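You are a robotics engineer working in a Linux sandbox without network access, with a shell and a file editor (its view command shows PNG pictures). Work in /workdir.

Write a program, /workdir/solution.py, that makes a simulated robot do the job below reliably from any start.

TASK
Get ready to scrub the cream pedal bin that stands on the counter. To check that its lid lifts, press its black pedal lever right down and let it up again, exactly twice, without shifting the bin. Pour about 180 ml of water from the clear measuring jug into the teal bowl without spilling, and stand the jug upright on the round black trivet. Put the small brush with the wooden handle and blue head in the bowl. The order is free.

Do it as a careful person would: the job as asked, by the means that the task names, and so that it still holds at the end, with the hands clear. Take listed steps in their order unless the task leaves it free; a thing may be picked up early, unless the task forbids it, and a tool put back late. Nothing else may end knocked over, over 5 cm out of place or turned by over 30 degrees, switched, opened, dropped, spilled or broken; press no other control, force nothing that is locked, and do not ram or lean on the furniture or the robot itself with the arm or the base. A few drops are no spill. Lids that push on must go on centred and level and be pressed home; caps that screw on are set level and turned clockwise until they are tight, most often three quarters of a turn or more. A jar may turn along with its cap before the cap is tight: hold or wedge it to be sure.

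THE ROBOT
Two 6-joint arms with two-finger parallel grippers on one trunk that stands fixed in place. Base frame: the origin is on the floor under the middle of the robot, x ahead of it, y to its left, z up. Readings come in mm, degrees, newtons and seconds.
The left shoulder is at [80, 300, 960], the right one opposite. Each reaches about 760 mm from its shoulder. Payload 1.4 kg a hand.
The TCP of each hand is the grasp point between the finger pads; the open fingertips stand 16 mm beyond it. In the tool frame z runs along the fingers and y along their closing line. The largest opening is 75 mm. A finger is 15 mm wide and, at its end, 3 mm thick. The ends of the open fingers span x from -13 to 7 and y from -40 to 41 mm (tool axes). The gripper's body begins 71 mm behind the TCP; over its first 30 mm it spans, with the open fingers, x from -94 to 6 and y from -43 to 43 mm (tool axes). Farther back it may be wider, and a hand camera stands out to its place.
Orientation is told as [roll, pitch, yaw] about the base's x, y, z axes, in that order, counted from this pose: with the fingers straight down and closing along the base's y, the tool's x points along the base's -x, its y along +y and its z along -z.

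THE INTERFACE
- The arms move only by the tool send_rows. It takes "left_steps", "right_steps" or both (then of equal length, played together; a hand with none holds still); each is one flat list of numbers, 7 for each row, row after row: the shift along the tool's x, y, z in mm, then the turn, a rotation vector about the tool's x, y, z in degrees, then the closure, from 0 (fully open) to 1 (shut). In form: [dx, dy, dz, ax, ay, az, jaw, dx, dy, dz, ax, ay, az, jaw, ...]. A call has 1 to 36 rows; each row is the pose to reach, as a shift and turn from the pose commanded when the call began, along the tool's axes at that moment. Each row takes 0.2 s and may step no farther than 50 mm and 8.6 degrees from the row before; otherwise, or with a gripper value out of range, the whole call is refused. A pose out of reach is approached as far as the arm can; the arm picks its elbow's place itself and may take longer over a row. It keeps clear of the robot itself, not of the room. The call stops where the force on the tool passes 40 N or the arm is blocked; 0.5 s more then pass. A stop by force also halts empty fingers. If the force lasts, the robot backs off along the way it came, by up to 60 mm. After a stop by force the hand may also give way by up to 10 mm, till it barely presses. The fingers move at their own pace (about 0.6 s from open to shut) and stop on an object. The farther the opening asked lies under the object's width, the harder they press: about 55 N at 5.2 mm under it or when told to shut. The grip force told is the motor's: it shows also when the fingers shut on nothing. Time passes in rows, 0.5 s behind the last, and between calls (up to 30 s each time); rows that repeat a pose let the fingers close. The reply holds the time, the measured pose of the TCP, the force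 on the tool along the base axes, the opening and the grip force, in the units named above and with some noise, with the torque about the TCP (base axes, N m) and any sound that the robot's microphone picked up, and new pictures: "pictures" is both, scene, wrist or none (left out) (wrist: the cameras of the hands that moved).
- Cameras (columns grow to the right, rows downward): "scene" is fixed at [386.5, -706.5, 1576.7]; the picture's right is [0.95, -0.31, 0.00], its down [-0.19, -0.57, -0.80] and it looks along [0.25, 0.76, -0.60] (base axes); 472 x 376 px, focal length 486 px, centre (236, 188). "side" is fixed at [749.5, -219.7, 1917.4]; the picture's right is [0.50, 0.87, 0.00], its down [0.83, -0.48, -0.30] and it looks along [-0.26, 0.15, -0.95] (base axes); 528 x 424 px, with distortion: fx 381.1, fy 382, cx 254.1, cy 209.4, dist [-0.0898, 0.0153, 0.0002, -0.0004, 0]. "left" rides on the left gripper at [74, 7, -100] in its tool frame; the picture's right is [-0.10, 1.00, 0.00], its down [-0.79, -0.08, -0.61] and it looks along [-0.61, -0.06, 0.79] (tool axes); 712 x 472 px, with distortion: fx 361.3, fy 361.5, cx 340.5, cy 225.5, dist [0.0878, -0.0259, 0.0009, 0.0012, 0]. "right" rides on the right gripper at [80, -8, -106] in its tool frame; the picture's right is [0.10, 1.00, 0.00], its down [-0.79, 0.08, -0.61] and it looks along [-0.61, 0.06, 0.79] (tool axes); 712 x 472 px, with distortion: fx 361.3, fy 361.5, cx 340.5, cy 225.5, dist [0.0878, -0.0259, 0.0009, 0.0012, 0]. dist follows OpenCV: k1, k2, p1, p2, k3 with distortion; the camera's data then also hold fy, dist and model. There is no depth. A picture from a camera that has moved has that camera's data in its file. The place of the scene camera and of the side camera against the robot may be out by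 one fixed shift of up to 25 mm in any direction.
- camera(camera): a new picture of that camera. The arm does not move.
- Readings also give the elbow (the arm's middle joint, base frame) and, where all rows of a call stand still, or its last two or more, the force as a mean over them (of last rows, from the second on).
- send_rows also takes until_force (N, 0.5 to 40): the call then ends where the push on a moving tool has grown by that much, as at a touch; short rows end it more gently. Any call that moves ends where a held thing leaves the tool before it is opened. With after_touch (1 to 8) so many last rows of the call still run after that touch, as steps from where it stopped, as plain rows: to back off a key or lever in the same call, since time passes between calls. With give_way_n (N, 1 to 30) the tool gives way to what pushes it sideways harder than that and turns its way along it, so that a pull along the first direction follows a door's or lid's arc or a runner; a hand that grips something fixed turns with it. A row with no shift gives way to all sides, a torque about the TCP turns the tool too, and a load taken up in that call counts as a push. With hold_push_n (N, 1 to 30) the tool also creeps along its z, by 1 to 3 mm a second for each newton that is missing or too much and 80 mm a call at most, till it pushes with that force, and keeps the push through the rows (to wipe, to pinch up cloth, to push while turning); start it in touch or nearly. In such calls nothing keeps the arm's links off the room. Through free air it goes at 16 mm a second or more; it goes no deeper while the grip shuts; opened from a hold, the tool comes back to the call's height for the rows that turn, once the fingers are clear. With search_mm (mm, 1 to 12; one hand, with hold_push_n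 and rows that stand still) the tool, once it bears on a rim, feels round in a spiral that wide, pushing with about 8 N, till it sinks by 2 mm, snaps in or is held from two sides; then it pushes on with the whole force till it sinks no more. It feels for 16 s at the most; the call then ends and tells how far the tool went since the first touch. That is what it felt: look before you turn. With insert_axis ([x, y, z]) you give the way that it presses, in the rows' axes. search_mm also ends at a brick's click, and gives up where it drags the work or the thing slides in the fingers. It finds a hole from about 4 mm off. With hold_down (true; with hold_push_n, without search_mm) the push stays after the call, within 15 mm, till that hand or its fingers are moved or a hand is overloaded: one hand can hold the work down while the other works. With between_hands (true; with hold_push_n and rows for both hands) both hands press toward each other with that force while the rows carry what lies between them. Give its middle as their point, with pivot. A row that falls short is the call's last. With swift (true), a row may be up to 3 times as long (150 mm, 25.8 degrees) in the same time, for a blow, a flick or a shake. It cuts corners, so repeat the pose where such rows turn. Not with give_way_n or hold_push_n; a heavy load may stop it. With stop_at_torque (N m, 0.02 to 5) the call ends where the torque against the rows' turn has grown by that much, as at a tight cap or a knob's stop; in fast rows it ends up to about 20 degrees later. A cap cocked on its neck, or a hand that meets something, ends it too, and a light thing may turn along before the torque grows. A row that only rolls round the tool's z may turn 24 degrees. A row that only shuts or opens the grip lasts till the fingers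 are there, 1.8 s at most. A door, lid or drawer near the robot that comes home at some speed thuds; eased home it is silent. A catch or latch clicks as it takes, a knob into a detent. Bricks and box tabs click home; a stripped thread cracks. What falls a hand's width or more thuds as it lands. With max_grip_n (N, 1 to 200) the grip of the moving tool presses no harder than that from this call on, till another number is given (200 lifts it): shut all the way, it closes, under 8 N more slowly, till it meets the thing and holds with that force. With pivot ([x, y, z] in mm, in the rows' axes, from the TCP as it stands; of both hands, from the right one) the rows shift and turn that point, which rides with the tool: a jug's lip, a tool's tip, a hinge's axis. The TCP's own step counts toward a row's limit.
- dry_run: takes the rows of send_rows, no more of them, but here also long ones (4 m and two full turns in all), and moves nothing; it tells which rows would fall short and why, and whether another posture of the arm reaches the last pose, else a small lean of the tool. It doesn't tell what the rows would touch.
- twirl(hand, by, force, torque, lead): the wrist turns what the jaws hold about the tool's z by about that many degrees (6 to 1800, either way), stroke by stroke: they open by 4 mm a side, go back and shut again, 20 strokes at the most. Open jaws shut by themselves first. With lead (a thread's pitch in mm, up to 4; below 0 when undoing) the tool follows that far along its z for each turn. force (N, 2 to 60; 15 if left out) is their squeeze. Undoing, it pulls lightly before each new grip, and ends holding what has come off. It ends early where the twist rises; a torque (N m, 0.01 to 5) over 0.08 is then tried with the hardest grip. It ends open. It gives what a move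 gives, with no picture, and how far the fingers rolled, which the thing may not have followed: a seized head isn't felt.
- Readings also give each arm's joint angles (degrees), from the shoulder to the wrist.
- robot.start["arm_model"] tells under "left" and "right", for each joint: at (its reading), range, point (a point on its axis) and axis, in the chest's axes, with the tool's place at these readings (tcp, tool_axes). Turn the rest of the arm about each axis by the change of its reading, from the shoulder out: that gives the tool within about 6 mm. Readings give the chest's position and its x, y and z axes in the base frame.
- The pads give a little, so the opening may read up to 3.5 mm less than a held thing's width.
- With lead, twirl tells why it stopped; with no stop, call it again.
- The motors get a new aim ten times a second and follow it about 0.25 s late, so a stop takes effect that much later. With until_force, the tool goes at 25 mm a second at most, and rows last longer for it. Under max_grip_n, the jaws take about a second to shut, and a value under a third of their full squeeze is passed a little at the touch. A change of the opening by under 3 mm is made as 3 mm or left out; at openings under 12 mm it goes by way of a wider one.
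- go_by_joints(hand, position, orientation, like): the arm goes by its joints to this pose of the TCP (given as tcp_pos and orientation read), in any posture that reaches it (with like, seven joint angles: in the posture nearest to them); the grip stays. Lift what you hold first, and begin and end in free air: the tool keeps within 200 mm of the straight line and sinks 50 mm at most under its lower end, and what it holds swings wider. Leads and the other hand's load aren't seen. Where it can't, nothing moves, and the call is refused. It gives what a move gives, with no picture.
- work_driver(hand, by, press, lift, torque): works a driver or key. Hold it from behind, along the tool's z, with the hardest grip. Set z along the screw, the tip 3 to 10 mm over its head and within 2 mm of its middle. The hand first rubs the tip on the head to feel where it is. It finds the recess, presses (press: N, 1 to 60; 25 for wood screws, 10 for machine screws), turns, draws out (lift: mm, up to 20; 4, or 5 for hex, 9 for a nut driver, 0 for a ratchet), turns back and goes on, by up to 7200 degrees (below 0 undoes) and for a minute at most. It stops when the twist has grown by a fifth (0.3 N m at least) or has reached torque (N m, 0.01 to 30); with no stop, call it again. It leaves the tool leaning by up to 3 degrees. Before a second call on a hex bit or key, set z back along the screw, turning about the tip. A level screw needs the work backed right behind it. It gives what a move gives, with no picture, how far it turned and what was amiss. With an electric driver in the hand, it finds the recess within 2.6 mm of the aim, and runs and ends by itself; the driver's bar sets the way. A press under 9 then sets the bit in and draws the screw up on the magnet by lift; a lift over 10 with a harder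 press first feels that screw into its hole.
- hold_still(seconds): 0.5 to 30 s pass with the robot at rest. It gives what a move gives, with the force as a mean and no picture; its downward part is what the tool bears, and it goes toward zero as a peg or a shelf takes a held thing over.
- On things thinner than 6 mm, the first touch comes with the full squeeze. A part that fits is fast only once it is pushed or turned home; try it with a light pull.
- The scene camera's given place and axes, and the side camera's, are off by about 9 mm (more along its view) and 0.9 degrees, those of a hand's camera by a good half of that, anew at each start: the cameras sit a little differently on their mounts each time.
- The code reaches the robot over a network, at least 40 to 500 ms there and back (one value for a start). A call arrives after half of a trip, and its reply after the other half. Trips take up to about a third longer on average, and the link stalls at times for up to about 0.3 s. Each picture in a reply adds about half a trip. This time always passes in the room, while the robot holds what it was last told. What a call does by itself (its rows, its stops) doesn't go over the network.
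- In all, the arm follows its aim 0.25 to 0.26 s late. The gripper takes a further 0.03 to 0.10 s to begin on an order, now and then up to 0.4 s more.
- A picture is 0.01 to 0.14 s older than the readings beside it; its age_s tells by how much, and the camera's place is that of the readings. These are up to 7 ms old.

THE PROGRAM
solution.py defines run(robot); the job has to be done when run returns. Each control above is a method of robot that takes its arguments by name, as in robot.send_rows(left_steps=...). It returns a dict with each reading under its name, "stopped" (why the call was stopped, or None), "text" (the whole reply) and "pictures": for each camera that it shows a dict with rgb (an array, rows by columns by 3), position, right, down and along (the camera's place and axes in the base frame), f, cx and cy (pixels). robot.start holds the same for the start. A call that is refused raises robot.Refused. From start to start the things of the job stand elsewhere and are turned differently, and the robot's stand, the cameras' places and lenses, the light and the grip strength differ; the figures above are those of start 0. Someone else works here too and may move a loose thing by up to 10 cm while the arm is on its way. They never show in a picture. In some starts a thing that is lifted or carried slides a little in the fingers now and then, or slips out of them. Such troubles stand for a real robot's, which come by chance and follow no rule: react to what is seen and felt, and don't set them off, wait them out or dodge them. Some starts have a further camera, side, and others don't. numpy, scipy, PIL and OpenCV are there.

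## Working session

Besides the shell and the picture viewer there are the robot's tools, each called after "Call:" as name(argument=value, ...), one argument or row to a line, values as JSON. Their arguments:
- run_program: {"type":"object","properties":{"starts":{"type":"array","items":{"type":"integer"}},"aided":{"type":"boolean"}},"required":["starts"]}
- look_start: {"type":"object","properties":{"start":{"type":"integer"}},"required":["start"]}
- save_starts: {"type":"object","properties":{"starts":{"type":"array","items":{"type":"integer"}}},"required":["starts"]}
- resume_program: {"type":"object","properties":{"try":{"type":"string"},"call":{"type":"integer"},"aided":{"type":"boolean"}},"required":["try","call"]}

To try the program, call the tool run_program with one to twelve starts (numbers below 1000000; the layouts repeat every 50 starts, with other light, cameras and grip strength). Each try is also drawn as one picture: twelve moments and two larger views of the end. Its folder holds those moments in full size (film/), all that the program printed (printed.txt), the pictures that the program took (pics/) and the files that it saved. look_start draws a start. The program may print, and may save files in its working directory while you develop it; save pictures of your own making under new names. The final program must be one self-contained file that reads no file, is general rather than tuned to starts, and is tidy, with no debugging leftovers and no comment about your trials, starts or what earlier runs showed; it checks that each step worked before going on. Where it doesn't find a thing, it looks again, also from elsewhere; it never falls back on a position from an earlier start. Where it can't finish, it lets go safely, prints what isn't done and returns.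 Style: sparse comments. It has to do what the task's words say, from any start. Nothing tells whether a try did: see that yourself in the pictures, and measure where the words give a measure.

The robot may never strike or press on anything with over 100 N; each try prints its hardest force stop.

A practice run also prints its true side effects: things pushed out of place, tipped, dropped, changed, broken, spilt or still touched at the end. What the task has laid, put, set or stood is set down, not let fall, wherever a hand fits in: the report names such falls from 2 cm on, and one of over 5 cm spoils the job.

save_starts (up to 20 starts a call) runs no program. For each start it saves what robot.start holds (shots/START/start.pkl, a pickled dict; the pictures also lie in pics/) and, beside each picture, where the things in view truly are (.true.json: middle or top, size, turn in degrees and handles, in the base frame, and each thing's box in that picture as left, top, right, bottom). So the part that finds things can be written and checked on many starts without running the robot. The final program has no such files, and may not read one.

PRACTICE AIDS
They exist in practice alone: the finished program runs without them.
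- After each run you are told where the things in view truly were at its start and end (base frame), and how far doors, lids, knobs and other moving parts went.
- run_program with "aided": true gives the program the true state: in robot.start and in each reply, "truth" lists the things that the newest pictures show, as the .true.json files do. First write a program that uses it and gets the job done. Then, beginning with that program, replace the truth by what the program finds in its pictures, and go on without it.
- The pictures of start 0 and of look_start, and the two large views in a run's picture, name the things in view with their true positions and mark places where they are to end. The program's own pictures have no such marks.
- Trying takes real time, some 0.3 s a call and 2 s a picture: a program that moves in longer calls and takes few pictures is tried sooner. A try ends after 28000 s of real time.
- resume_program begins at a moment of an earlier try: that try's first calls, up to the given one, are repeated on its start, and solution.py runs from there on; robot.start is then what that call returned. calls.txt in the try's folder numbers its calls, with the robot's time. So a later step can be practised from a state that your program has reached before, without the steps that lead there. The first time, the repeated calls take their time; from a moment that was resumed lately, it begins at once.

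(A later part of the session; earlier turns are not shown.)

```bash
cd /workdir && cat dev/parts/4_scene.py
```

```text
# --------------------------------------------------- looking and moving about

# Place, yaw, lean and roll of the left hand, short of the counter; the right hand mirrors them.
SURVEY = (((290, 300, 1100), 0, 25, 0), ((280, 330, 1050), -20, 36, 15), ((280, 190, 1140), -8, 33, -15),
          ((290, 90, 1080), 18, 36, 0), ((280, 0, 1080), -15, 31, -20))
PARKED = vec(35, -20, 80, 85, 0, 0)
MAST = (0, 0, 35, 2000)
WORKTOP = grid(np.arange(300, 860, 9), np.arange(-520, 560, 9))


def outside(centres, solids):
    """How far points lie from the nearest of the upright cylinders (x, y, radius, top)."""
    (x, y, z), least = np.moveaxis(centres, -1, 0), np.full(centres.shape[:-1], 1e3)
    for at_x, at_y, radius, top in solids:
        beside, above = np.sqrt((x - at_x) ** 2 + (y - at_y) ** 2) - radius, z - top
        distance = np.where((beside > 0) & (above > 0), np.sqrt(beside ** 2 + above ** 2), np.maximum(beside, above))
        least = np.minimum(least, distance)
    return least


def gaps(mine, theirs):
    """How far each of the balls mine lies from the nearest of theirs."""
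    parts = np.array_split(mine.reshape(-1, 4), mine.size // 4000 + 1)
    nearest = [(cdist(part[:, :3], theirs[:, :3]) - theirs[:, 3]).min(1) - part[:, 3] for part in parts]
    return np.concatenate(nearest).reshape(mine.shape[:-1])


class Scene:
    """The arms, and what is known of the things around them."""

    def __init__(self, robot):
        self.robot = robot
        self.arms = [Arm(robot, hand) for hand in BASES]
        self.things = self.bin, self.bowl, self.trivet, self.brush, self.jug = Bin(), Bowl(), Trivet(), Brush(), Jug()
        self.known, self.edge = [], 0.0
        self.random = np.random.default_rng(0)

    def other(self, arm):
        return self.arms[arm is self.arms[0]]

    def solids(self, skip=()):
        """Cylinders that cover the robot's mast and the things, with a wide berth for those that have moved."""
        skip = [*skip] + [arm.held for arm in self.arms]
        return [(*top[:2], radius + 80 * thing.lost, top[2])
                for thing in self.things if thing.T is not None and thing not in skip
                for x, y, radius, height in thing.solids for top in [carry(thing.T, (x, y, height))]] + [MAST]

    def bulk(self, arm):
        """Balls that cover an arm as it stands, with what it holds."""
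        cover = arm.balls(arm.q)
        if arm.held is self.jug:
            cover = np.r_[cover[cover[:, 3] > 1], carry_balls(arm.T @ arm.hold, balls(grid(0, 0, (30, 72, 115)), 66))]
        return cover

    def room(self, cover, skip=(), floor=COUNTER):
        """The least gap between each set of balls and the counter or the things on it."""
        return (np.minimum(outside(cover[..., :3], self.solids(skip)), cover[..., 2] - floor) - cover[..., 3]).min(-1)

    def clearance(self, arm, q, floor=COUNTER):
        cover = arm.balls(q)
        return np.minimum(self.room(cover, floor=floor), gaps(cover, self.bulk(self.other(arm))).min(-1) - 16)

    def route(self, arm, goal):
        """A clear way to the joint angles goal, or None; a held thing goes along straight lines."""
        def way_by(stops, pace):
            if arm.held:
                return arm.solve(through(list(forward(arm.base, np.array(stops))), 12 * pace, 3 * pace))
            stride = pace * vec(4.3, 4.3, 5, 6, 6, 6)
            return np.concatenate([np.linspace(a, b, int(abs((b - a) / stride).max()) + 2)[1:]
                                   for a, b in zip(stops, stops[1:])])

        ends = np.array([arm.aim, goal])
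        end_places, end_room = forward(arm.base, ends)[:, :3, 3], self.clearance(arm, ends)

        def clear(way):
            from_ends = cdist(forward(arm.base, way)[:, :3, 3], end_places)
            wanted = np.minimum((end_room - 4 + 0.1 * from_ends).min(1), 18 if arm.held else 25)
            in_range = joint_room(way).min() > min(0, joint_room(ends).min()) - 2
            return in_range and (self.clearance(arm, way) > wanted).all()

        def joins(a, b):
            return clear(way_by([a, b], 3)) and clear(way_by([a, b], 0.7))

        # Branches grow from both ends, mostly upward and back, until two of them join.
        trees = [[[end]] for end in ends]
        for step in range(600):
            tree, others = trees[step % 2], trees[1 - step % 2]
            if step:
                branch = tree[self.random.integers(len(tree))]
                onward = [branch[-1], *way_by([branch[-1], others[0][0]], 1)]
                near = forward(arm.base, onward[int(self.random.random() ** 2 * len(onward))])
                via = arm.solve(pose(self.random.normal((-15, 0, 25), 35) * self.random.uniform(0.3, 1.6)) @ near)
                via = via if arm.held else via.clip(LOWEST, HIGHEST)
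                if joint_room(via) < 0 or not joins(branch[-1], via):
                    continue
                tree.append(branch + [via])
            for other in (others[0], min(others, key=lambda other: norm(other[-1] - tree[-1][-1]))):
                if joins(tree[-1][-1], other[-1]):
                    note("route", arm.hand, step, end_room, len(tree[-1] + other))
                    return way_by((tree[-1] + other[::-1])[::-1 if step % 2 else 1], 1)
        return None

    def travel(self, arm, goal):
        self.make_way(arm, goal)
        way = self.route(arm, goal)
        if way is None and self.park(self.other(arm)):
            way = self.route(arm, goal)
        if way is None:
            raise Trouble(f"the {arm.hand} arm finds no clear way")
        arm.play(way)

    def park(self, arm):
        way = None if arm.held else self.route(arm, PARKED * vec(arm.side, 1, 1, 1, 1, 1))
        if way is not None:
            arm.play(way)
        return way is not None

    def make_way(self, arm, way):
        if gaps(arm.balls(way), self.bulk(self.other(arm))).min() < 46 and not self.park(self.other(arm)):
            raise Trouble("the arms are in each other's way")

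    def look(self, arm, anchored=True):
        """A new view from where the arm stands, anchored to the earlier ones if wanted."""
        view = arm.picture()
        arm.adopt(view)
        other = self.other(arm)
        for *centre, radius in other.balls(other.q):
            if radius > 6 and carry(inv(view.T), centre)[2] > radius:
                view.hide(centre + radius * unit(grid(*[(-1, 0, 1)] * 3)))
        if anchored and relocate(view, self.known):
            self.known.append(view)
        return view

    def look_at(self, thing, T, earlier=(), keep_off=None):
        """Take a free hand to a good new view of a thing that is thought to have the pose T."""
        marks, (distance, elevation) = carry(T, thing.marks), thing.vantage
        yaw, down, far, raised = grid(np.arange(-90, 91, 10), np.arange(14, 50, 7),
                                      (0.9, 1.1, 1.35, 1.7, 2.1), (-6, 6, 17)).T
        eyes = marks.mean(0) - distance * far[:, None] * vec(cos(down) * cos(yaw), cos(down) * sin(yaw), -sin(down))
        merit = -0.6 * abs(np.log(far)) - abs(down - elevation) / 70
        for view in earlier:
            merit -= 0.7 * np.exp(-(norm(eyes - view.eye, axis=1) / 110) ** 2)
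        options = []
        for arm in (arm for arm in self.arms if not arm.held):
            poses = tool(0 * eyes, yaw, 52.4 - down + raised)
            poses[:, :3, 3] = eyes - (poses @ arm.mount)[:, :3, 3]
            q = arm.solve(poses)
            able = np.flatnonzero(joint_room(q) > 2)
            able = able[self.clearance(arm, q[able], COUNTER + 35) > 32]
            if not len(able):
                continue
            sights = marks + np.linspace(0.03, 0.8, 10)[:, None, None, None] * (eyes[able, None] - marks)
            clear = outside(sights, self.solids([thing])) > 0
            clear &= gaps(balls(sights, 0), self.bulk(self.other(arm))) > 0
            shown = clear.all(0) * sample(arm.blank.free, arm.blank.project(marks, poses[able] @ arm.mount))
            total = merit[able] + 1.5 * shown.mean(1) - abs(q[able] - arm.aim).max(1) / 500
            if keep_off is not None:
                total -= gaps(arm.balls(q[able]), keep_off).min(1) < 52
            options.append((total.max(), arm, q[able[total.argmax()]]))
        if not options:
            raise NoVantage(f"no hand can look at the {thing.name}")
        _, arm, goal = max(options, key=lambda option: option[0])
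        note("look_at", thing.name, arm.hand, _)
        if abs(goal - arm.aim).max() > 2:
            arm.opening = OPEN
            self.travel(arm, goal)
        return self.look(arm)

    def survey(self):
        """Raise the hands, calibrate them on views of the counter and find the things roughly."""
        rounds = {arm: [tool(place * vec(1, arm.side, 1), yaw * arm.side, lean, roll * arm.side)
                        for place, yaw, lean, roll in SURVEY] for arm in self.arms}
        for arm, poses in rounds.items():
            arm.move(pose((-10, 0, max(0, COUNTER + 55 - arm.T[2, 3]))) @ arm.T, poses[0])
        self.known = []
        for arm, poses in rounds.items():
            views = []
            for T in poses:
                arm.move(T)
                views.append(arm.picture())
            arm.move(poses[0])
            arm.mount, arm.blank = fit_mount(arm.hand, views, arm.given_mount), views[0]
            for view in views:
                arm.adopt(view)
            self.known += views
        self.edge = calibrate(self.arms, self.known)
        doubtful = []
        for thing in self.things:
            T, score = thing.search(self.known, WORKTOP)
            note("survey", thing.name, T, score)
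            thing.T = T if score > 0.7 * thing.enough else None
            if score < thing.enough:
                doubtful.append(thing)
        for thing in doubtful:
            with suppress(Trouble):
                self.find(thing)

    def find(self, thing):
        """Look where a thing is now: first where it was, then ever more widely and from elsewhere."""
        views, around = [], standing(*WORKTOP.mean(0)) if thing.T is None else thing.T
        for attempt in range(5):
            aside = pose(self.random.normal(0, 45 * max(0, attempt - 1), 3) * vec(0.5, 1, 0))
            for _ in range(2):
                views.append(self.look_at(thing, aside @ around, views))
            near = norm(WORKTOP - around[:2, 3], axis=1) < (150 if attempt < 2 and thing.T is not None else 2000)
            T, score = thing.search(views[-4:], WORKTOP[near])
            if thing.handled and score < thing.enough + 0.08:
                leaning = thing.search(views[-4:], WORKTOP[norm(WORKTOP - around[:2, 3], axis=1) < 70], True)
                note("leaning", thing.name, *leaning, score)
                T, score = leaning if leaning[1] > score + 0.05 else (T, score)
            note("find", thing.name, T, score, thing.evidence(views[-4:], T, 0.7))
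            thing.lost = score < thing.enough
            if not thing.lost:
                moved = thing.shift(T, around) > 16
                thing.T, thing.views, around = T, views[-4:], T
                if not moved or attempt == 4:
                    return
        raise Trouble(f"the {thing.name} is not to be seen")

    def confirm(self, thing, view):
        """Check in a new view that a thing has stayed put; gives its pose by that view."""
        T, score = thing.refine([view], thing.T)
        note("confirm", thing.name, T, score, thing.shift(T, thing.T), thing.evidence([view], T, 0.7))
        if score < thing.enough:
            T, score = thing.search([view], WORKTOP[norm(WORKTOP - thing.place[:2], axis=1) < 130])
            note("confirm", thing.name, T, score, thing.shift(T, thing.T), "WIDE")
            if thing.evidence([view], thing.T, 0.7).mean() > max(score - 0.05, 0.6 * thing.enough):
                return thing.T
        if score > 0.5 * thing.enough and thing.shift(T, thing.T) < 18:
            return T
        thing.lost = True
        raise Trouble(f"the {thing.name} is no longer where it was")
```

```bash
cd /workdir && cat dev/parts/2_shapes.py
```

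```text
# ------------------------------------------------------------------ things

def ring(radius, height, count=48, start=0.0, span=360.0):
    """A level circle or arc as an outline; the arguments may be arrays."""
    radius, height, start = (np.asarray(v)[..., None] for v in np.broadcast_arrays(radius, height, start))
    angles = start + span * (np.arange(count) + 0.5) / count
    return np.stack([vec(radius * cos(a), radius * sin(a), height) for a in (angles, angles + 0.1)])


def flanks(profile, eye):
    """The two sides of a round body, given by an outline of (radius, height), as seen from eye."""
    (r, z), (r2, z2) = np.moveaxis(profile, -1, 1)
    eye = eye[..., None, :]
    at_eye_level = r + (r2 - r) / (z2 - z) * (eye[..., 2] - z)
    half = np.degrees(np.arccos(np.clip(at_eye_level / norm(eye[..., :2], axis=-1), -1, 1)))
    return lines(*(np.stack([vec(r * cos(a), r * sin(a), z), vec(r2 * cos(a), r2 * sin(a), z2)])
                   for a in (heading(eye) + half, heading(eye) - half)))


def tube(core, radii, eye):
    """The two sides of a bar around the outline core, as seen from eye."""
    here, ahead = core
    out = radii * unit(radii * np.cross(ahead - here, here - eye[..., None, :]))
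    return lines(np.stack([here + out, ahead + out]), np.stack([here - out, ahead - out]))


def lettering(text, left, right, middle, height):
    """Points (across, up) on the strokes of a text that fills a box."""
    strokes = cv2.putText(np.zeros((20, 80), np.uint8), text, (2, 15), cv2.FONT_HERSHEY_SIMPLEX, 0.45, 1)
    row, column = np.nonzero(strokes)
    return vec(np.interp(column, (column.min(), column.max()), (left, right)),
               middle + height * np.interp(row, (row.min(), row.max()), (0.5, -0.5)))[::2]


def legibility(points, eye):
    """From 0 for print on a round wall that is seen edge on, up to 1."""
    facing = (unit(points * (1 - Z)) * unit(eye[..., None, :] - points)).sum(-1)
    return np.clip(5 * abs(facing) - 1.5, 0, 1)


def slide(change):
    """The part of a change in the tool frame that shut fingers allow."""
    return pose(change[:3, 3] * (1 - Y), turn_of(change) * Y)


def best_fit(fits):
    return max(fits, key=lambda fit: fit[1])


def balls(points, radius):
    return np.concatenate([points, np.full(points.shape[:-1] + (1,), radius)], -1)


def carry_balls(T, local):
    centres = carry(T, local[:, :3])
    return vec(*np.moveaxis(centres, -1, 0), local[:, 3])


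class Thing:
    """Something with the pose T, its origin on the counter when it stands there.

    It is found by the edges and tints of its round body, then turned to fit its details and prints.
    Its solids are upright cylinders (x, y, radius, height) that cover it. A good view
    shows its marks from about the distance and elevation that vantage gives.
    """
    turns = turned(Z, np.arange(0, 360, 4))
    doubt = vec(2, 2, 0.2, 0, 0, 1.5)
    enough = 0.24
    drag = 1.0  # how much holding it raises the joints' friction
    prints = []

    def __init__(self):
        self.T, self.views, self.floor = None, [], COUNTER
        self.lost = self.handled = False

    @property
    def place(self):
        return self.T[:3, 3]

    def shift(self, A, B):
        return norm(carry(A, self.marks) - carry(B, self.marks), axis=1).max()

    def details(self, eye):
        return []

    def tints(self, eye, detailed):
        return []

    def seat(self, grasp):
        """How it settles in the fingers of a hand with the pose grasp."""
        return pose()

    def evidence(self, views, T, blur, detailed=True):
        """The weighted support in the views for each part, where the thing has the poses T."""
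        support = seen = 0
        for view in views:
            eye = carry(inv(T), view.eye)
            parts = [(view.follows, placed(T, outline), blur) for outline in self.body(eye)]
            parts += [(view.resembles, carry(T, points), tint) for points, tint in self.tints(eye, detailed)]
            if detailed:
                parts += [(view.follows, placed(T, outline), blur) for outline in self.details(eye)]
                parts += [(view.printed, carry(T, points), legibility(points, eye), blur) for points in self.prints]
            fits, shown = zip(*(test(*arguments) for test, *arguments in parts))
            support = support + vec(*(part.mean(-1) for part in fits))
            seen = seen + vec(*(part.mean(-1) for part in shown))
        return self.weights[:len(parts)] * support / (seen + 0.1 * len(views))

    def refine(self, views, T, doubt=None, about=None):
        """The best pose near T and its score; doubt tells the likely shifts and turns in the frame about."""
        about, x = T if about is None else about, np.zeros(6)
        if doubt is None:
            doubt = self.doubt + vec(0, 0, 1, 0.7, 0.7, 0) * (tilt_of(T) > 0.01)

        def moved(x):
            return about @ pose(x[..., :3], x[..., 3:]) @ inv(about) @ T

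        for blur in (2.0, 0.7):
            spread = blur * doubt + 1e-6
            x, score = climb(lambda y: self.evidence(views, moved(y), blur).mean(-1)
                             - 0.0005 * (((y - x) / spread) ** 2).sum(1), x, spread, 9, 72)
        return moved(x), score

    def search(self, views, places, leaning=False):
        """The best pose over the places (x, y) and its score; a leaning thing rests partly on another."""
        def resting(x):
            middle = self.marks[:, 2].mean() * Z
            return pose(x[..., :3] + middle, vec(x[..., 3], x[..., 4], 0)) @ pose(-middle)

        def body_fit(x):
            return self.evidence(views, resting(x), 3.0, False).mean(-1) - 0.002 * norm(x[:, 3:], axis=1)

        def likely_turns(T, blur, count):
            guesses = T @ self.turns
            best = peaks(lambda k: self.evidence(views, guesses[k[:, 0]], blur).mean(-1), np.c_[:len(guesses)], count, 3)
            return list(guesses[np.concatenate(best)])

        guesses = [] if self.T is None else [self.T]
        rests = grid(COUNTER + vec(3, 15), *[(-12, -6, 0, 6, 12)] * 2) if leaning else [(self.floor, 0, 0)]
        for start in peaks(body_fit, np.array([(*place, *rest) for place in places for rest in rests]), 3, 25):
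            spot = resting(climb(body_fit, start, (4, 4, *leaning * vec(4, 2, 2)), 5, 80 if leaning else 40)[0])
            guesses += likely_turns(spot, 2.0, 1) + ([] if self.T is None else [spot @ turned(Z, heading(self.T[:, 0]))])
        fits = [self.refine(views, T) for T in guesses]
        fits += [self.refine(views, T) for T in likely_turns(best_fit(fits)[0], 2.0, 4)]
        if len(views) == 1:
            return best_fit(fits)

        # Views disagree by some mm, which spoils a true fit more than a false one, so each also judges alone.
        fits = [fit for fit in fits if fit[1] > best_fit(fits)[1] - 0.07]
        if max(self.shift(T, fits[0][0]) for T, _ in fits) < 18:
            return best_fit(fits)
        return max(fits, key=lambda fit: sum(fit[1] / 4 + self.refine([view], fit[0])[1] for view in views))

    def in_hand(self, view, hand, first_hold, hold):
        """Its new hold if the view from the hand shows clearly that it has slid, else None."""
        grip = pose(inv(first_hold)[:3, 3])

        def slid(x):
            return hand @ first_hold @ grip @ pose(x[..., :3], x[..., 3:]) @ inv(grip)

        def fit(near):
            T, score = self.refine([view], near, vec(0.5, 0.2, 0.5, 0.4, 0.5, 0.2), hand)
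            return T, score - 0.045 * (norm(turn_of(inv(hand @ hold) @ T)) / self.slides[:, 3:].max()) ** 2

        slides = peaks(lambda x: self.evidence([view], slid(x), 2.5).mean(1), self.slides, 10, 2.5)
        fits = [fit(near) for near in (hand @ hold, *map(slid, slides))]
        unmoved = [score for T, score in fits if within(T @ grip, hand @ hold @ grip, 4, 3.5)]
        T, score = best_fit(fits)
        note("hold", self.name, T, score, max(unmoved, default=0), (inv(hand @ first_hold @ grip) @ T @ grip)[:3, 3], turn_of(inv(hand @ first_hold) @ T))
        if score < max([0.18, *unmoved]) + 0.06:
            return None
        return slide(inv(hand) @ T @ inv(first_hold)) @ first_hold


class Vessel(Thing):
    """Its inside has RADII and holds ML up to HEIGHTS."""

    def water(self, views):
        """The ml that it holds by its waterline, or None."""
        heights = np.arange(self.HEIGHTS[0] + 8, self.HEIGHTS[-1] - 12, 0.1)
        waterlines = ring(np.interp(heights, self.HEIGHTS, self.RADII), heights, 90)
        support, seen = 0 * heights, 0.1
        for view in views:
            T, score = self.refine([view], self.T, self.doubt / 2)
            if score > 0.8 * self.enough:
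                in_sight = self.in_sight(waterlines[0], carry(inv(T), view.eye))
                fit, shown = (np.array(view.follows(placed(T, waterlines), 0.7)) * in_sight).mean(2)
                support, seen = support + fit, seen + shown
        support = support / seen
        note("water", self.name, np.interp(heights[support.argmax()], self.HEIGHTS, self.ML), heights[support.argmax()], support.max(), support[abs(heights - heights[support.argmax()]) > 4].max(), np.max(seen))
        return np.interp(heights[support.argmax()], self.HEIGHTS, self.ML) if support.max() > 0.24 else None

    def in_sight(self, points, eye):
        return True


class Bowl(Vessel):
    name = "bowl"
    turns = turned(Z, [0])
    doubt = vec(2, 2, 0.5, 0, 0, 0)
    weights = vec(1, 1, 0.4, 0.4)
    solids = [(0, 0, 79, 67)]
    marks = np.r_[ring(77, 66, 8)[0], ring(45, 50, 6)[0]]
    vantage = (250, 36)
    OUTSIDE = line([(62.8, 28), (67.9, 36), (71.7, 44), (74.4, 52), (76.6, 59)])
    HEIGHTS = (8, 10, 14, 20, 28, 34, 44, 58, 66)
    RADII = (22, 31, 40, 49, 57.5, 62, 67.7, 72.7, 75.3)
    ML = (5, 15, 38, 80, 165, 238, 373, 590, 730)

    def body(self, eye):
        return [tube(ring(77.4, 65.5), 1.1, eye), flanks(self.OUTSIDE, eye)]

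    def tints(self, eye, detailed):
        return [(ring(74, 52, 7, heading(eye) - 60, 120)[0], (-0.53, 0.18, -0.4)),
                (ring(72, 56, 7, heading(eye) + 120, 120)[0], (-0.15, -0.13, 0))]

    def in_sight(self, points, eye):
        at_rim = points + (eye - points) * (66 - points[..., 2:]) / (eye[2] - points[..., 2:])
        return norm(at_rim[..., :2], axis=-1) < 71

    def gaps(self, cover):
        """How far balls lie from the overhanging wall."""
        x, y, z = np.moveaxis(cover[..., :3] - self.place, -1, 0)
        return np.hypot(x, y) - np.interp(z, (0, 12, 28, 44, 67), (35, 48, 63, 72, 79)) - cover[..., 3]


class Jug(Vessel):
    """Its x axis runs from the handle to the spout."""
    name = "jug"
    weights = vec(1.2, 1.2, 1.2, 1.4, 0.6, 2.6, -1.3)
    widths = (5, 14)
    drag = 1.5
    enough = 0.25
    slides = grid(0, np.arange(-4, 4.5, 1.3), np.arange(-27, 1, 1.2), np.arange(-7.5, 8, 1.5), 0, 0)
    LIP = vec(72, 0, 145)
    solids = [(0, 0, 60, 145), (55, 0, 18, 145), (-72, 0, 13, 139), (-91, 0, 13, 139)]
    marks = np.r_[grid((-50, 0, 50), 0, (5, 40, 140)), grid(-96, 0, (35, 65, 95, 130))]
    skin = balls(np.vstack([marks, LIP] + [ring(48 + z / 12, z, 16, -11.25)[0] for z in np.linspace(0, 145, 7)]), 1)
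    vantage = (280, 20)
    OUTSIDE = line([(48.5, 6), (59.4, 138)], 8)
    BEND = [(-76 - 20 * sin(a), 0, 113 + 20 * cos(a)) for a in range(0, 91, 15)]
    HANDLE = line([(-61, 0, 133), *BEND, (-96, 0, 34)], 6)
    HANDLE_END = line([(4.8 * cos(a) - 96, 0, 34.5 - 4.5 * sin(a)) for a in range(20, 161, 20)], 1.5)
    # The red scale above the water, and the bare wall beside it, as (heading, height).
    SCALE = np.vstack([grid(np.linspace(69.5, 86.2, 9), (66.5, 94.5, 120.5)),
                       grid(np.linspace(69.5, 78.5, 5), (51.7, 80.8, 107.7)),
                       lettering("500", 89.9, 102.3, 66.5, 5.5), lettering("750", 89.9, 102.3, 94.5, 5.5),
                       lettering("1000", 91, 103.7, 120.5, 3.9), lettering("ml", 106.7, 111.7, 120.5, 3.9)])
    BARE = grid((55, 58, 61, 64, 116, 119, 122, 125), (65, 68, 93, 96, 119.5, 121.5))
    prints = [vec(*(48 + z / 12) * (cos(around), sin(around)), z) for around, z in (SCALE.T, BARE.T)]
    HEIGHTS, ML = vec(2, 36, 66.5, 94.5, 120.5, 145), np.arange(6) * 250
    RADII = 46.5 + HEIGHTS / 12
    INSIDE = np.array([p for p in grid(*[np.arange(-55, 60, 10)] * 2, np.arange(7, 145, 10))
                       if norm(p[:2]) < 46.5 + p[2] / 12])

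    def __init__(self):
        super().__init__()
        self.ml = None

    def body(self, eye):
        front = heading(eye)
        return [flanks(self.OUTSIDE, eye), ring(59.6, 144.8, 24, front), ring(47.7, 3, 12, front - 75, 150)]

    def details(self, eye):
        return [tube(self.HANDLE, vec(5, 10, 5), eye), self.HANDLE_END]

    def seat(self, grasp):
        """The squeeze turns the handle a little toward the hand, and the weight dips the spout."""
        handle, side = grasp[:3, 3] * (1 - Y), np.sign(grasp[1, 3])
        return pose(handle, (0, 1.75 + 0.45 * side, 1.2 + 2.4 * side)) @ pose(0.5 * X - 3 * side * Y - handle)

    def weight(self, T):
        """In newtons, with where it acts."""
        ml = np.minimum(self.ml, np.interp(tilt_of(T), TILTS, KEPT))[..., None]
        cells = carry(T, self.INSIDE)
        wet = 0.0098 * (cells[..., 2].argsort().argsort() < ml)[..., None]
        newtons = 1.5 + wet.sum(-2)
        return newtons, (1.5 * carry(T, (-6, 0, 65)) + (wet * cells).sum(-2)) / newtons


# The ml that stay in the jug at each tilt.
TILTS = (0, 40, 55, 63, 67, 70, 73, 76, 79, 82, 85, 90)
KEPT = (1200, 720, 405, 243, 177, 132, 95, 66, 41, 20, 5, 0)


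class Trivet(Thing):
    name = "trivet"
    turns = turned(Z, np.arange(0, 180, 4))
    weights = vec(4, -2.5, 0.8, 2.5, -2.5)  # the ring is single, and the bars end at it
    enough = 0.3
    TOP = COUNTER + 18
    solids = [(0, 0, 90, 18)]
    marks = np.r_[ring(84, 19, 10)[0], ring(35, 19, 4)[0]]
    vantage = (300, 36)
    BAR_ENDS = [lines(*(line([(side * max(r * r - y * y, 0) ** 0.5, y, 14.5) for r in radii], 11)
                        for y in range(-60, 61, 20) for side in (1, -1))) for radii in ((58, 77), (84, 104))]

    def shift(self, A, B):
        return norm((A - B)[:3, 3])

    def body(self, eye):
        return [tube(ring(84, 14.5, 24), 4.2, eye), lines(ring(68, 14.5, 24), ring(103, 14.5, 24))]

    def details(self, eye):
        return [tube(bars, 3.6, eye) for bars in self.BAR_ENDS]

    def tints(self, eye, detailed):
        return [(ring(84, 17, 12)[0], (0.12, -0.06, -1))]


class Brush(Thing):
    """Its origin lies in the head, and its x axis points away from the handle."""
    name = "brush"
    turns = np.concatenate([turned(Z, np.arange(0, 360, 3)) @ pose(shift * X) for shift in (-9, 0, 9, 18)])
    doubt = vec(2, 2, 0.2, 0, 0, 1.2)
    weights = vec(0.4, 0.4, 1, 1)
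    widths = (11, 23)
    slides = grid(np.arange(-8, 13, 4), 0, (-6, -3, 0), 0, np.arange(-6, 28, 1.5), 0)
    TIP = vec(27, 0, 0)
    solids = [(x, 0, 22 if x > -40 else 14, 12) for x in range(-168, 20, 20)]
    marks = grid(np.linspace(-175, 20, 14), 0, 12)
    skin = balls(np.r_[grid(np.arange(-175, -30, 12), 0, 6), grid((-25, 0, 22), (-13, 13), 6)], 6)
    vantage = (250, 40)
    CORE = line([(x, side * y, 5.5) for side in (1, -1) for x, y in
                 [(-40, 6), (-75, 3.4), (-105, 2.8), (-140, 3.1), (-168, 4), (-171.7, 3), (-174.7, 1)][::side]], 5)
    HOLE_AND_NECK = lines(ring(3.9, 10.1, 10) - 168.8 * X,
                          line(vec(-30.5, (-10, -4, 4, 10), (9.7, 10.5, 10.5, 9.7)), 2))

    def body(self, eye):
        return []

    def details(self, eye):
        return [np.split(tube(self.CORE, 4.9, eye), 2, -2)[1], self.HOLE_AND_NECK]

    def tints(self, eye, detailed):
        blue, wood = (-0.05, 0.32, -0.9), (0.3, -0.36, -0.3)
        if not detailed:
            return [(ring(11, 9, 6)[0], blue)]
        return [(grid((-25, -10, 5, 20), (-12, 12), 9), blue), (grid(np.arange(-170, -30, 19), (-4, 4), 8), wood)]

    def weight(self, T):
        return 0.25, carry(T, (-70, 0, 5))


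class Bin(Thing):
    """Its x axis points away from the pedal."""
    name = "bin"
    turns = turned(Z, np.arange(-80, 81, 2))
    enough = 0.26
    doubt = vec(2, 2, 0.2, 0, 0, 0.7)
    weights = vec(1, 1, 0.4, 1)
    PEDAL = vec(-150, 0, 44)
    solids = [(0, 0, 130, 380)] + [(-150, y, 27, 44) for y in (-26, 0, 26)]
    marks = np.r_[grid((-170, -130), (-45, 0, 45), 44), ring(123, 30, 6, 110, 140)[0], grid(-40, (-118, 118), 90)]
    vantage = (330, 25)
    WALL = line([(122.3, 40), (122.3, 240)], 20)
    TREAD = line([(-160, 46.5, 42), (-139, 46.5, 42), (-131, 43, 42), (-127.5, 35, 42),
                  (-127.5, -35, 42), (-131, -43, 42), (-139, -46.5, 42), (-160, -46.5, 42)], 5)

    def body(self, eye):
        return [flanks(self.WALL, eye), ring(122.3, 26, 16, heading(eye) - 65, 130)]

    def details(self, eye):
        return [self.TREAD]

    def tints(self, eye, detailed):
        return [(ring(122.3, 65, 8, heading(eye) - 60, 120)[0], (-0.05, -0.02, 0))]
```

```bash
cd /workdir && ls runs/038_start113 && sed -n 1,200p runs/038_start113/notes.txt | cut -c1-200 | awk 'NR>30' | head -60; cat dev/t60.py; cat dev/t62.py
```

```text
calls.txt
film
film.png
notes.txt
pics
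printed.txt
solution.py
views.pkl
44/13 route right 0 [42.0 90.2] 2 
46/14 relocate: few 29 
46/14 look_at bowl left 1.1 
46/14 route left 2 [64.2 37.7] 3 
48/15 relocate: few 33 
48/15 find bowl <624.5 -14.8 916.4 y-0.0 t0.0> 0.35 [0.38 0.42 0.28 0.33] TRUE<630 -20 949 y-90 t0>
48/15 look_at jug right 1.3 
48/15 route right 0 [44.0 71.5] 2 
50/16 relocate right [0.06 0.00 0.03 0.11 0.07 -0.14] 71 8 0.49 [-0.73 0.06 -0.23] 
50/16 look_at jug right 1.2 
50/16 route right 0 [71.5 110.0] 2 
52/17 relocate right [-0.02 -0.10 -0.00 0.04 0.04 -0.01] 84 42 0.22 [-0.40 -0.10 0.60] 
52/17 find jug <726.1 -191.6 914.3 y90.2 t0.0> 0.43 [0.38 0.14 0.63 0.16 0.00 1.6 0.10] TRUE<730 -198 915 y90 t0>
52/17 water jug 239.0 34.5 0.28 0.15 10.4 
52/17 take_jug [-125.6 -26.0 -135.6 16.5] 
52/17 route right 0 [110.0 46.5] 2 
56/18 relocate: few 46 
56/18 confirm jug <732.0 -187.2 913.7 y90.5 t0.0> 0.33 7.8 [0.26 0.13 0.00 0.33 0.02 1.4 0.15] TRUE<730 -198 915 y90 t0>
56/18 approach jug <731.9 -187.2 913.7 y90.5 t0.0> TRUE<730 -198 915 y90 t0>
59/19 relocate: few 36 
59/19 confirm jug <730.4 -188.7 913.6 y89.9 t0.0> 0.38 3.0 [0.32 0.18 0.40 0.38 -0.01 1.3 0.04] TRUE<730 -198 915 y90 t0>
59/19 approach jug <730.6 -188.6 913.7 y89.8 t0.0> TRUE<730 -198 915 y90 t0>
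64/19 gripped jug 9.6 <-94.6 7.6 84.3 y87.2 t111.5> TRUE<730 -196 916 y90 t1>
66/20 hold jug <712.0 -191.6 918.4 y94.3 t1.7> 0.17 0.17 [-0.73 0.63 -18.1] [-3.2 -0.45 1.1] TRUE<714 -198 936 y91 t3>
66/20 pour <-0.0 -0.0 0.0 y110.0 t0.0> 38.6 
66/20 look_at bowl left 1.0 
66/20 route left 0 [37.7 71.1] 2 
68/21 relocate: few 0 
68/21 confirm bowl <624.2 -16.6 914.9 y0.0 t0.0> 0.36 2.3 [0.45 0.41 0.27 0.31] TRUE<630 -20 949 y-90 t0>
69/21 route right 0 [28.8 37.0] 2 
71/22 hold jug <684.8 -172.3 953.0 y109.1 t1.5> 0.21 0.14 [0.15 -4.9 -7.4] [1.8 -0.52 -0.80] TRUE<677 -183 956 y110 t5>
73/22 look_at bowl left 1.1 
74/23 relocate: few 0 
74/23 confirm bowl <625.0 -17.8 914.0 y-0.0 t0.0> 0.37 1.7 [0.46 0.44 0.28 0.31] TRUE<630 -20 949 y-90 t0>
76/24 hold jug <691.9 -193.6 985.6 y108.1 t52.5> 0.22 0.11 [0.49 0.11 -18.7] [0.00 -0.64 -1.6] TRUE<667 -150 1050 y-68 t54>
78/24 look_at bowl left 1.1 
79/25 relocate: few 0 
79/25 confirm bowl <624.9 -17.6 914.2 y-0.0 t0.0> 0.37 1.4 [0.47 0.43 0.28 0.31] TRUE<630 -20 949 y-90 t0>
82/25 tilt jug <678.8 -177.0 1035.6 y111.7 t73.9> <682.8 -177.6 1035.7 y110.0 t74.1> 153.1 85.9 TRUE<656 -130 1070 y-67 t74>
84/25 tilt jug <681.3 -173.6 1041.4 y110.2 t77.0> <682.1 -175.6 1041.6 y110.0 t77.0> 181.3 57.6 TRUE<657 -125 1073 y-69 t77>
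87/25 STEP standing the jug on the trivet 
87/25 stand <9.0 0.0 933.0 y110.0 t0.0> 50.0 
87/25 route right 0 [37.0 33.4] 2 
89/26 hold jug <553.5 -258.7 947.6 y110.0 t1.6> 0.17 0.14 [0.16 -5.0 -21.7] [-1.4 -0.50 0.15] TRUE<558 -265 944 y105 t8>
89/26 look_at trivet left 0.82 
89/26 route left 0 [71.1 92.4] 2 
91/27 relocate left [0.23 0.07 0.10 0.09 0.00 0.21] 126 31 0.30 [1.5 1.6 -0.92] 
91/27 look_at trivet left 0.67 
91/27 route left 0 [92.4 104.5] 2 
93/28 relocate left [0.13 0.05 0.02 0.03 -0.15 0.06] 105 22 0.28 [0.48 0.63 -0.50] 
93/28 find trivet <537.6 -260.5 914.9 y-175.1 t0.0> 0.40 [0.71 0.02 0.59 0.56 0.13] TRUE<541 -268 924 y-172 t0>
94/29 hold jug <541.7 -263.9 941.2 y109.7 t6.3> 0.16 0.13 [0.32 -3.7 -25.8] [6.4 0.24 -0.10] TRUE<557 -265 943 y105 t8>
103/29 TROUBLE the right arm does not get to its aim 
105/29 STEP standing the jug on the trivet 
105/29 stand <9.0 0.0 933.0 y110.0 t0.0> 50.0 
105/29 route right 0 [20.0 34.1] 2 
107/30 hold jug <563.8 -254.6 968.2 y109.7 t8.0> 0.18 0.15 [-1.2 -5.4 3.7] [-8.5 0.94 -0.65] TRUE<554 -263 939 y107 t7>
108/30 look_at trivet left 0.83 
108/30 route left 0 [104.5 91.0] 2 
110/31 relocate left [0.06 -0.04 0.05 0.03 0.06 0.01] 160 30 0.36 [0.30 0.52 0.05] 
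from lib import *
V,L=views(sys.argv[1]); a,b=int(sys.argv[2]),int(sys.argv[3]); names=sys.argv[4:] or ['jug']
for i in range(a,min(b,len(L))):
    n,k,r=L[i]; j=[x for x in r.get('truth') or [] if any(m in x['name'] for m in names) and 'centre' in x]; h=k.get('hand','right')
    T=forward(k['base'],k['q']) if 'q' in k else None
    print(i+1,n[:4],r.get('t'),h[:1],fmt(T) if T is not None else '',fmt(forward(k['base'],k['aim'])) if 'q' in k else '',r.get(h+'_width'),r.get(h+'_ft_force'),*['%.0f,%.0f,%.0f y%.0f t%.0f'%(*x['centre'],x['yaw'],x['tilt']) for x in j], fmt(k['trim']) if 'trim' in k else '')
from lib import *
V,L=views(sys.argv[1]); h=sys.argv[2]
for i,(n,k,r) in enumerate(L[:int(sys.argv[3])]):
    if k.get('hand')==h and 'q' in k: print(i+1,n[:4],fmt(k['aim']),fmt(k['q']-k['aim']),fmt(k['trim']) if abs(k['trim']).max()>.3 else '', [l[:150] for l in r['text'].splitlines() if any(w in l for w in('short','reach','command','clear'))])
```

```bash
cd /workdir && python dev/t60.py 038_start113 60 125 jug trivet | cut -c1-250
```

```text
61 send 174.2 r <720.9 -283.9 1003.0 y-179.7 t111.7> <721.3 -284.6 1000.7 y179.8 t112.0> 40.1 [-8.2, 0.0, -2.3] 730,-215,987 y-90 t0 541,-268,924 y-172 t0 [0.00 0.10 -0.13 -0.01 -0.06 0.01]
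62 send 175.4 r <721.2 -284.0 1001.1 y179.5 t111.9> <721.3 -284.6 1000.7 y179.8 t112.0> 40.1 [-6.1, -0.5, -0.7] 730,-215,987 y-90 t0 541,-268,924 y-172 t0 [0.00 0.35 -0.34 0.16 -0.10 0.13]
63 send 177.2 r <722.2 -283.6 997.8 y179.2 t111.7> <721.3 -284.6 994.7 y179.8 t112.0> 40.1 [-1.1, -0.3, 1.5] 730,-215,987 y-90 t0 541,-268,924 y-172 t0 [0.00 0.33 -0.32 0.15 -0.10 0.12]
64 send 179.6 r <722.7 -283.2 998.0 y177.0 t111.5> <721.3 -284.6 994.7 y179.8 t112.0> 9.6 [-2.6, -0.7, 1.5] 730,-213,988 y-90 t1 541,-268,924 y-172 t0 [0.00 0.33 -0.32 0.15 -0.10 0.12]
65 send 183.9 r <707.1 -286.2 1022.5 y177.8 t113.2> <706.5 -287.0 1034.7 y179.8 t112.0> 9.6 [3.4, 0.3, -5.0] 714,-214,1008 y-89 t3 541,-268,924 y-172 t0 [0.00 0.26 -0.25 0.12 -0.07 0.09]
66 came None r   None None 714,-214,1008 y-89 t3 541,-268,924 y-172 t0 
67 send 187.5 l <453.5 167.4 1153.5 y130.2 t138.8> <452.4 166.8 1155.0 y130.0 t138.6> 74.4 [-1.7, -0.8, -2.2] 714,-214,1008 y-89 t3 541,-268,924 y-172 t0 [0.00 0.00 -0.00 -0.00 -0.00 0.00]
68 came None r   None None 714,-214,1008 y-89 t3 541,-268,924 y-172 t0 
69 send 190.0 r <705.4 -287.0 1031.5 y179.8 t112.5> <706.5 -287.0 1034.7 y179.8 t112.0> 9.6 [2.6, 1.3, -4.7] 712,-215,1016 y-89 t3 541,-268,924 y-172 t0 [0.00 -0.58 -0.25 0.12 -0.07 -0.04]
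70 send 192.2 r <703.5 -268.1 1045.0 y-169.2 t111.1> <704.3 -267.5 1039.2 y-169.1 t111.6> 9.6 [-2.0, -0.6, -4.4] 683,-199,1028 y-70 t5 541,-268,924 y-172 t0 [0.00 -0.28 -0.12 0.06 -0.04 -0.02]
71 came None r   None None 683,-199,1028 y-70 t5 541,-268,924 y-172 t0 
72 send 195.2 r <703.8 -268.4 1042.8 y-169.2 t111.4> <704.3 -267.5 1039.2 y-169.1 t111.6> 9.6 [-2.6, -0.2, -3.0] 684,-199,1025 y-70 t5 541,-268,924 y-172 t0 [0.00 0.05 -0.12 0.06 -0.03 -0.06]
73 send 196.4 r <704.2 -267.8 1039.1 y-169.4 t111.7> <704.3 -267.5 1039.2 y-169.1 t111.6> 9.6 [-11.7, 0.3, -5.9] 684,-199,1022 y-70 t5 541,-268,924 y-172 t0 [0.00 0.22 -0.12 0.06 0.04 -0.10]
74 came None r   None None 684,-199,1022 y-70 t5 541,-268,924 y-172 t0 
75 send 202.8 r <671.7 -175.7 1125.3 y-97.2 t101.0> <671.8 -178.3 1129.7 y-97.2 t100.6> 9.6 [6.6, 2.0, -1.7] 667,-150,1050 y-68 t54 541,-268,924 y-172 t0 [0.00 0.04 -0.02 0.01 0.01 -0.02]
76 came None r   None None 667,-150,1050 y-68 t54 541,-268,924 y-172 t0 
77 send 205.8 r <671.7 -176.6 1126.5 y-97.3 t101.0> <671.8 -178.3 1129.7 y-97.2 t100.6> 9.6 [2.9, 1.3, -3.3] 667,-150,1051 y-69 t54 541,-268,924 y-172 t0 [0.00 -0.26 -0.02 0.01 -0.08 -0.07]
78 send 207.0 r <671.9 -177.5 1128.1 y-97.2 t100.7> <671.8 -178.3 1129.7 y-97.2 t100.6> 9.6 [5.6, 2.1, -2.8] 667,-150,1053 y-69 t54 541,-268,924 y-172 t0 [0.00 -0.36 -0.02 0.01 -0.17 -0.10]
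79 came None r   None None 667,-150,1053 y-69 t54 541,-268,924 y-172 t0 
80 send 215.1 r   9.6 [2.4, 0.9, -3.0] 662,-141,1062 y-69 t64 541,-268,924 y-172 t0 
81 send 221.3 r <651.2 -129.2 1151.5 y-92.8 t93.9> <654.1 -129.7 1151.2 y-92.6 t93.3> 9.6 [-1.9, -1.8, -2.0] 656,-130,1070 y-67 t74 541,-268,924 y-172 t0 [0.00 -0.15 -0.01 0.00 -0.07 -0.04]
82 hold 225.6 r   9.6 [-2.0, -1.7, -2.5] 656,-130,1070 y-67 t74 541,-268,924 y-172 t0 
83 send 228.4 r <650.3 -120.6 1154.7 y-91.9 t92.2> <651.4 -122.3 1154.2 y-92.3 t92.3> 9.4 [0.5, -0.5, -0.6] 657,-126,1074 y-69 t77 541,-268,924 y-172 t0 [0.00 -0.14 -0.01 0.00 -0.06 -0.04]
84 hold 232.7 r   9.4 [-0.3, -0.6, -1.0] 657,-125,1073 y-69 t77 541,-268,924 y-172 t0 
85 hold 237.0 r   9.4 [0.0, -0.2, -1.5] 657,-125,1072 y-69 t77 541,-268,924 y-172 t0 
86 send 242.1 r   9.4 [-12.7, -2.4, -7.1] 675,-174,1046 y-71 t38 541,-268,924 y-172 t0 
87 send 246.9 r <703.6 -268.1 1042.8 y-168.7 t111.3> <704.3 -267.5 1039.2 y-169.1 t111.6> 9.4 [-3.5, 0.7, -0.9] 685,-198,1014 y-71 t8 541,-268,924 y-172 t0 [0.00 -0.01 -0.00 0.00 -0.00 -0.00]
88 send 250.8 r <569.4 -355.5 1053.7 y-168.6 t111.3> <568.8 -355.1 1052.3 y-169.1 t111.6> 8.2 [4.6, -0.5, -1.3] 562,-281,1016 y-75 t8 541,-268,924 y-172 t0 [0.00 -0.00 -0.00 0.00 -0.00 -0.00]
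89 came None r   None None 562,-281,1016 y-75 t8 541,-268,924 y-172 t0 
90 send 255.7 l <385.9 -156.6 1050.9 y140.0 t131.9> <388.5 -156.3 1048.2 y140.0 t131.6> 74.4 [-0.6, 1.0, 1.7] 561,-281,1016 y-75 t8 541,-268,924 y-172 t0 [0.00 0.00 -0.00 -0.00 -0.00 0.00]
91 came None r   None None 561,-281,1016 y-75 t8 541,-268,924 y-172 t0 
92 send 259.4 l <437.7 -29.7 1070.0 y110.5 t132.3> <436.8 -30.3 1075.1 y110.0 t131.6> 74.4 [2.8, -2.3, 1.6] 561,-281,1015 y-75 t8 541,-268,924 y-172 t0 [0.00 0.00 -0.00 -0.00 -0.00 0.00]
93 came None r   None None 561,-281,1015 y-75 t8 541,-268,924 y-172 t0 
94 came None r   None None 561,-281,1015 y-75 t8 541,-268,924 y-172 t0 
95 send 266.8 r <572.7 -353.4 1047.1 y-167.1 t109.3> <569.5 -354.4 1032.3 y-169.1 t111.6> 8.2 [1.6, -1.7, 2.0] 565,-280,1010 y-74 t6 541,-268,924 y-171 t0 [0.00 -0.00 -0.00 0.00 -0.00 -0.00]
96 send 268.0 r <572.7 -354.5 1045.6 y-167.9 t109.4> <569.5 -354.4 1032.3 y-169.1 t111.6> 8.2 [-1.2, 0.8, 3.2] 565,-280,1010 y-74 t6 541,-268,924 y-171 t0 [0.00 0.55 0.47 0.26 -0.23 -0.23]
97 send 269.3 r <572.8 -354.3 1044.3 y-168.2 t109.4> <569.5 -354.4 1032.3 y-169.1 t111.6> 8.2 [-3.4, 0.1, 2.3] 565,-281,1010 y-74 t5 541,-268,924 y-171 t0 [0.00 1.0 0.77 1.5 -0.57 -0.69]
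98 send 270.5 r <573.2 -355.0 1043.3 y-168.3 t109.4> <569.5 -354.4 1032.3 y-169.1 t111.6> 8.2 [-3.7, 0.7, 3.1] 565,-281,1009 y-74 t5 541,-268,924 y-171 t0 [0.00 1.4 1.0 2.5 -1.00 -1.2]
99 send 271.7 r <573.8 -355.2 1042.8 y-167.8 t109.4> <569.5 -354.4 1032.3 y-169.1 t111.6> 8.2 [-3.7, 0.1, 3.9] 565,-281,1009 y-74 t5 541,-268,924 y-171 t0 [0.00 1.7 1.2 2.5 -1.4 -1.7]
100 send 272.9 r <574.1 -355.4 1042.4 y-167.6 t109.4> <569.5 -354.4 1032.3 y-169.1 t111.6> 8.2 [-1.1, -0.4, 4.8] 566,-281,1009 y-73 t5 541,-268,924 y-171 t0 [0.00 1.9 1.4 2.5 -1.8 -2.1]
101 send 274.1 r <574.4 -355.3 1041.9 y-167.2 t109.3> <569.5 -354.4 1032.3 y-169.1 t111.6> 8.2 [-2.0, -1.4, 6.4] 566,-281,1009 y-73 t4 541,-268,924 y-171 t0 [0.01 2.1 1.5 2.5 -1.8 -2.5]
102 send 275.4 r <574.7 -355.3 1041.6 y-167.1 t109.2> <569.5 -354.4 1032.3 y-169.1 t111.6> 8.2 [-1.2, -1.9, 5.9] 566,-281,1009 y-73 t4 541,-268,924 y-171 t0 [0.03 2.2 1.5 2.5 -1.9 -2.5]
103 go_b 276.4 r   8.2 [-1.7, 1.0, -4.2] 567,-281,1009 y-73 t4 541,-268,924 y-171 t0 
104 send 278.0 l <437.1 -29.1 1071.1 y110.4 t132.2> <436.8 -30.3 1075.1 y110.0 t131.6> 74.4 [4.0, -2.8, 3.5] 567,-281,1009 y-73 t4 541,-268,924 y-171 t0 [0.00 0.00 -0.00 -0.00 -0.00 0.00]
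105 send 279.7 r <575.2 -353.7 1044.6 y-167.3 t108.5> <574.7 -355.3 1041.6 y-167.1 t109.2> 8.2 [1.1, -1.4, 1.5] 567,-281,1009 y-73 t4 541,-268,924 y-171 t0 [0.00 0.00 0.00 0.00 0.00 0.00]
106 send 280.9 r <569.2 -352.8 1047.8 y-170.1 t112.1> <569.5 -354.4 1052.3 y-169.1 t111.6> 8.2 [0.0, -0.7, -5.0] 559,-279,1011 y-73 t7 541,-268,924 y-171 t0 [0.00 0.00 0.00 0.00 0.00 0.00]
107 came None r   None None 559,-279,1011 y-73 t7 541,-268,924 y-171 t0 
108 send 283.8 r <569.1 -353.9 1051.9 y-169.0 t111.9> <569.5 -354.4 1052.3 y-169.1 t111.6> 8.2 [-4.3, 1.2, -6.9] 560,-281,1015 y-74 t7 541,-268,924 y-171 t0 [0.00 -0.13 -0.01 0.00 -0.30 -0.02]
109 send 286.2 l <388.2 -155.2 1049.0 y140.2 t131.5> <389.2 -155.6 1047.5 y140.0 t131.6> 74.4 [-3.0, 6.4, -2.0] 560,-281,1015 y-74 t7 541,-268,924 y-171 t0 [0.00 0.00 -0.00 -0.00 -0.00 0.00]
110 came None r   None None 560,-281,1015 y-74 t7 541,-268,924 y-171 t0 
111 send 289.9 l <456.9 -83.1 1020.7 y110.4 t125.2> <457.2 -83.7 1024.6 y110.0 t124.6> 74.4 [4.1, -3.6, 0.8] 560,-281,1016 y-74 t7 541,-268,924 y-171 t0 [0.00 0.00 -0.00 -0.00 -0.00 0.00]
112 came None r   None None 560,-281,1016 y-74 t7 541,-268,924 y-171 t0 
113 came None r   None None 561,-281,1016 y-74 t7 541,-268,924 y-171 t0 
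114 send 298.1 r <572.0 -357.3 1046.3 y-167.0 t109.5> <569.8 -358.7 1032.3 y-169.1 t111.6> 8.2 [0.0, 0.6, 1.6] 564,-282,1010 y-73 t5 541,-268,924 y-171 t0 [0.00 -0.11 -0.01 0.00 -0.26 -0.02]
115 send 299.4 r <573.0 -357.6 1044.4 y-168.2 t109.3> <569.8 -358.7 1032.3 y-169.1 t111.6> 8.2 [-3.6, 1.7, 0.9] 565,-282,1009 y-73 t4 541,-268,924 y-171 t0 [0.00 0.51 0.38 0.07 -0.70 -0.18]
116 send 300.6 r <573.1 -357.6 1043.9 y-168.4 t109.4> <569.8 -358.7 1032.3 y-169.1 t111.6> 8.2 [0.2, 0.2, 3.8] 565,-282,1009 y-73 t4 541,-268,924 y-171 t0 [0.00 0.94 0.49 1.6 -1.2 -0.76]
117 send 301.8 r <573.3 -357.9 1042.9 y-168.3 t109.5> <569.8 -358.7 1032.3 y-169.1 t111.6> 8.2 [-2.9, 0.1, 4.1] 565,-283,1009 y-73 t4 541,-268,924 y-171 t0 [0.00 1.3 0.61 2.5 -1.5 -1.4]
118 send 303.0 r <573.8 -359.8 1041.8 y-168.5 t109.7> <569.8 -358.7 1032.3 y-169.1 t111.6> 8.2 [-4.1, 1.1, 1.6] 565,-283,1009 y-73 t4 541,-268,924 y-171 t0 [0.00 1.7 0.70 2.5 -1.8 -1.9]
119 send 304.2 r <574.4 -359.1 1041.4 y-168.3 t109.6> <569.8 -358.7 1032.3 y-169.1 t111.6> 8.2 [-0.6, -0.1, 4.7] 565,-284,1008 y-73 t4 541,-268,924 y-171 t0 [0.00 1.8 1.0 2.5 -2.2 -2.4]
120 send 305.4 r <574.3 -359.5 1041.0 y-168.1 t109.6> <569.8 -358.7 1032.3 y-169.1 t111.6> 8.2 [-1.4, -0.2, 4.8] 565,-284,1008 y-73 t4 541,-268,924 y-171 t0 [0.00 1.8 1.3 2.5 -2.5 -2.5]
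121 send 306.7 r <574.4 -358.8 1040.6 y-167.8 t109.4> <569.8 -358.7 1032.3 y-169.1 t111.6> 8.2 [0.2, -0.4, 6.3] 565,-284,1008 y-72 t3 541,-268,924 y-171 t0 [0.00 1.8 1.4 2.5 -2.5 -2.5]
122 go_b 307.7 r   8.2 [-4.7, 1.1, -2.7] 566,-283,1008 y-73 t3 541,-268,924 y-171 t0 
123 send 309.4 l <456.4 -82.5 1020.5 y110.4 t125.1> <457.2 -83.7 1024.6 y110.0 t124.6> 74.4 [0.4, -0.9, -0.7] 567,-283,1008 y-73 t3 541,-268,924 y-171 t0 [0.00 0.00 -0.00 -0.00 -0.00 0.00]
124 send 311.0 r <574.8 -357.3 1043.2 y-168.4 t108.8> <574.4 -358.8 1040.6 y-167.8 t109.4> 8.2 [1.8, -1.4, 1.1] 567,-283,1008 y-73 t3 541,-268,924 y-171 t0 [0.00 0.00 0.00 0.00 0.00 0.00]
125 send 312.4 r <569.2 -356.9 1048.0 y-170.4 t112.0> <569.8 -358.7 1052.3 y-169.1 t111.6> 8.2 [-0.8, 0.0, -4.7] 560,-284,1012 y-73 t6 541,-268,924 y-171 t0 [0.00 0.00 0.00 0.00 0.00 0.00]
```

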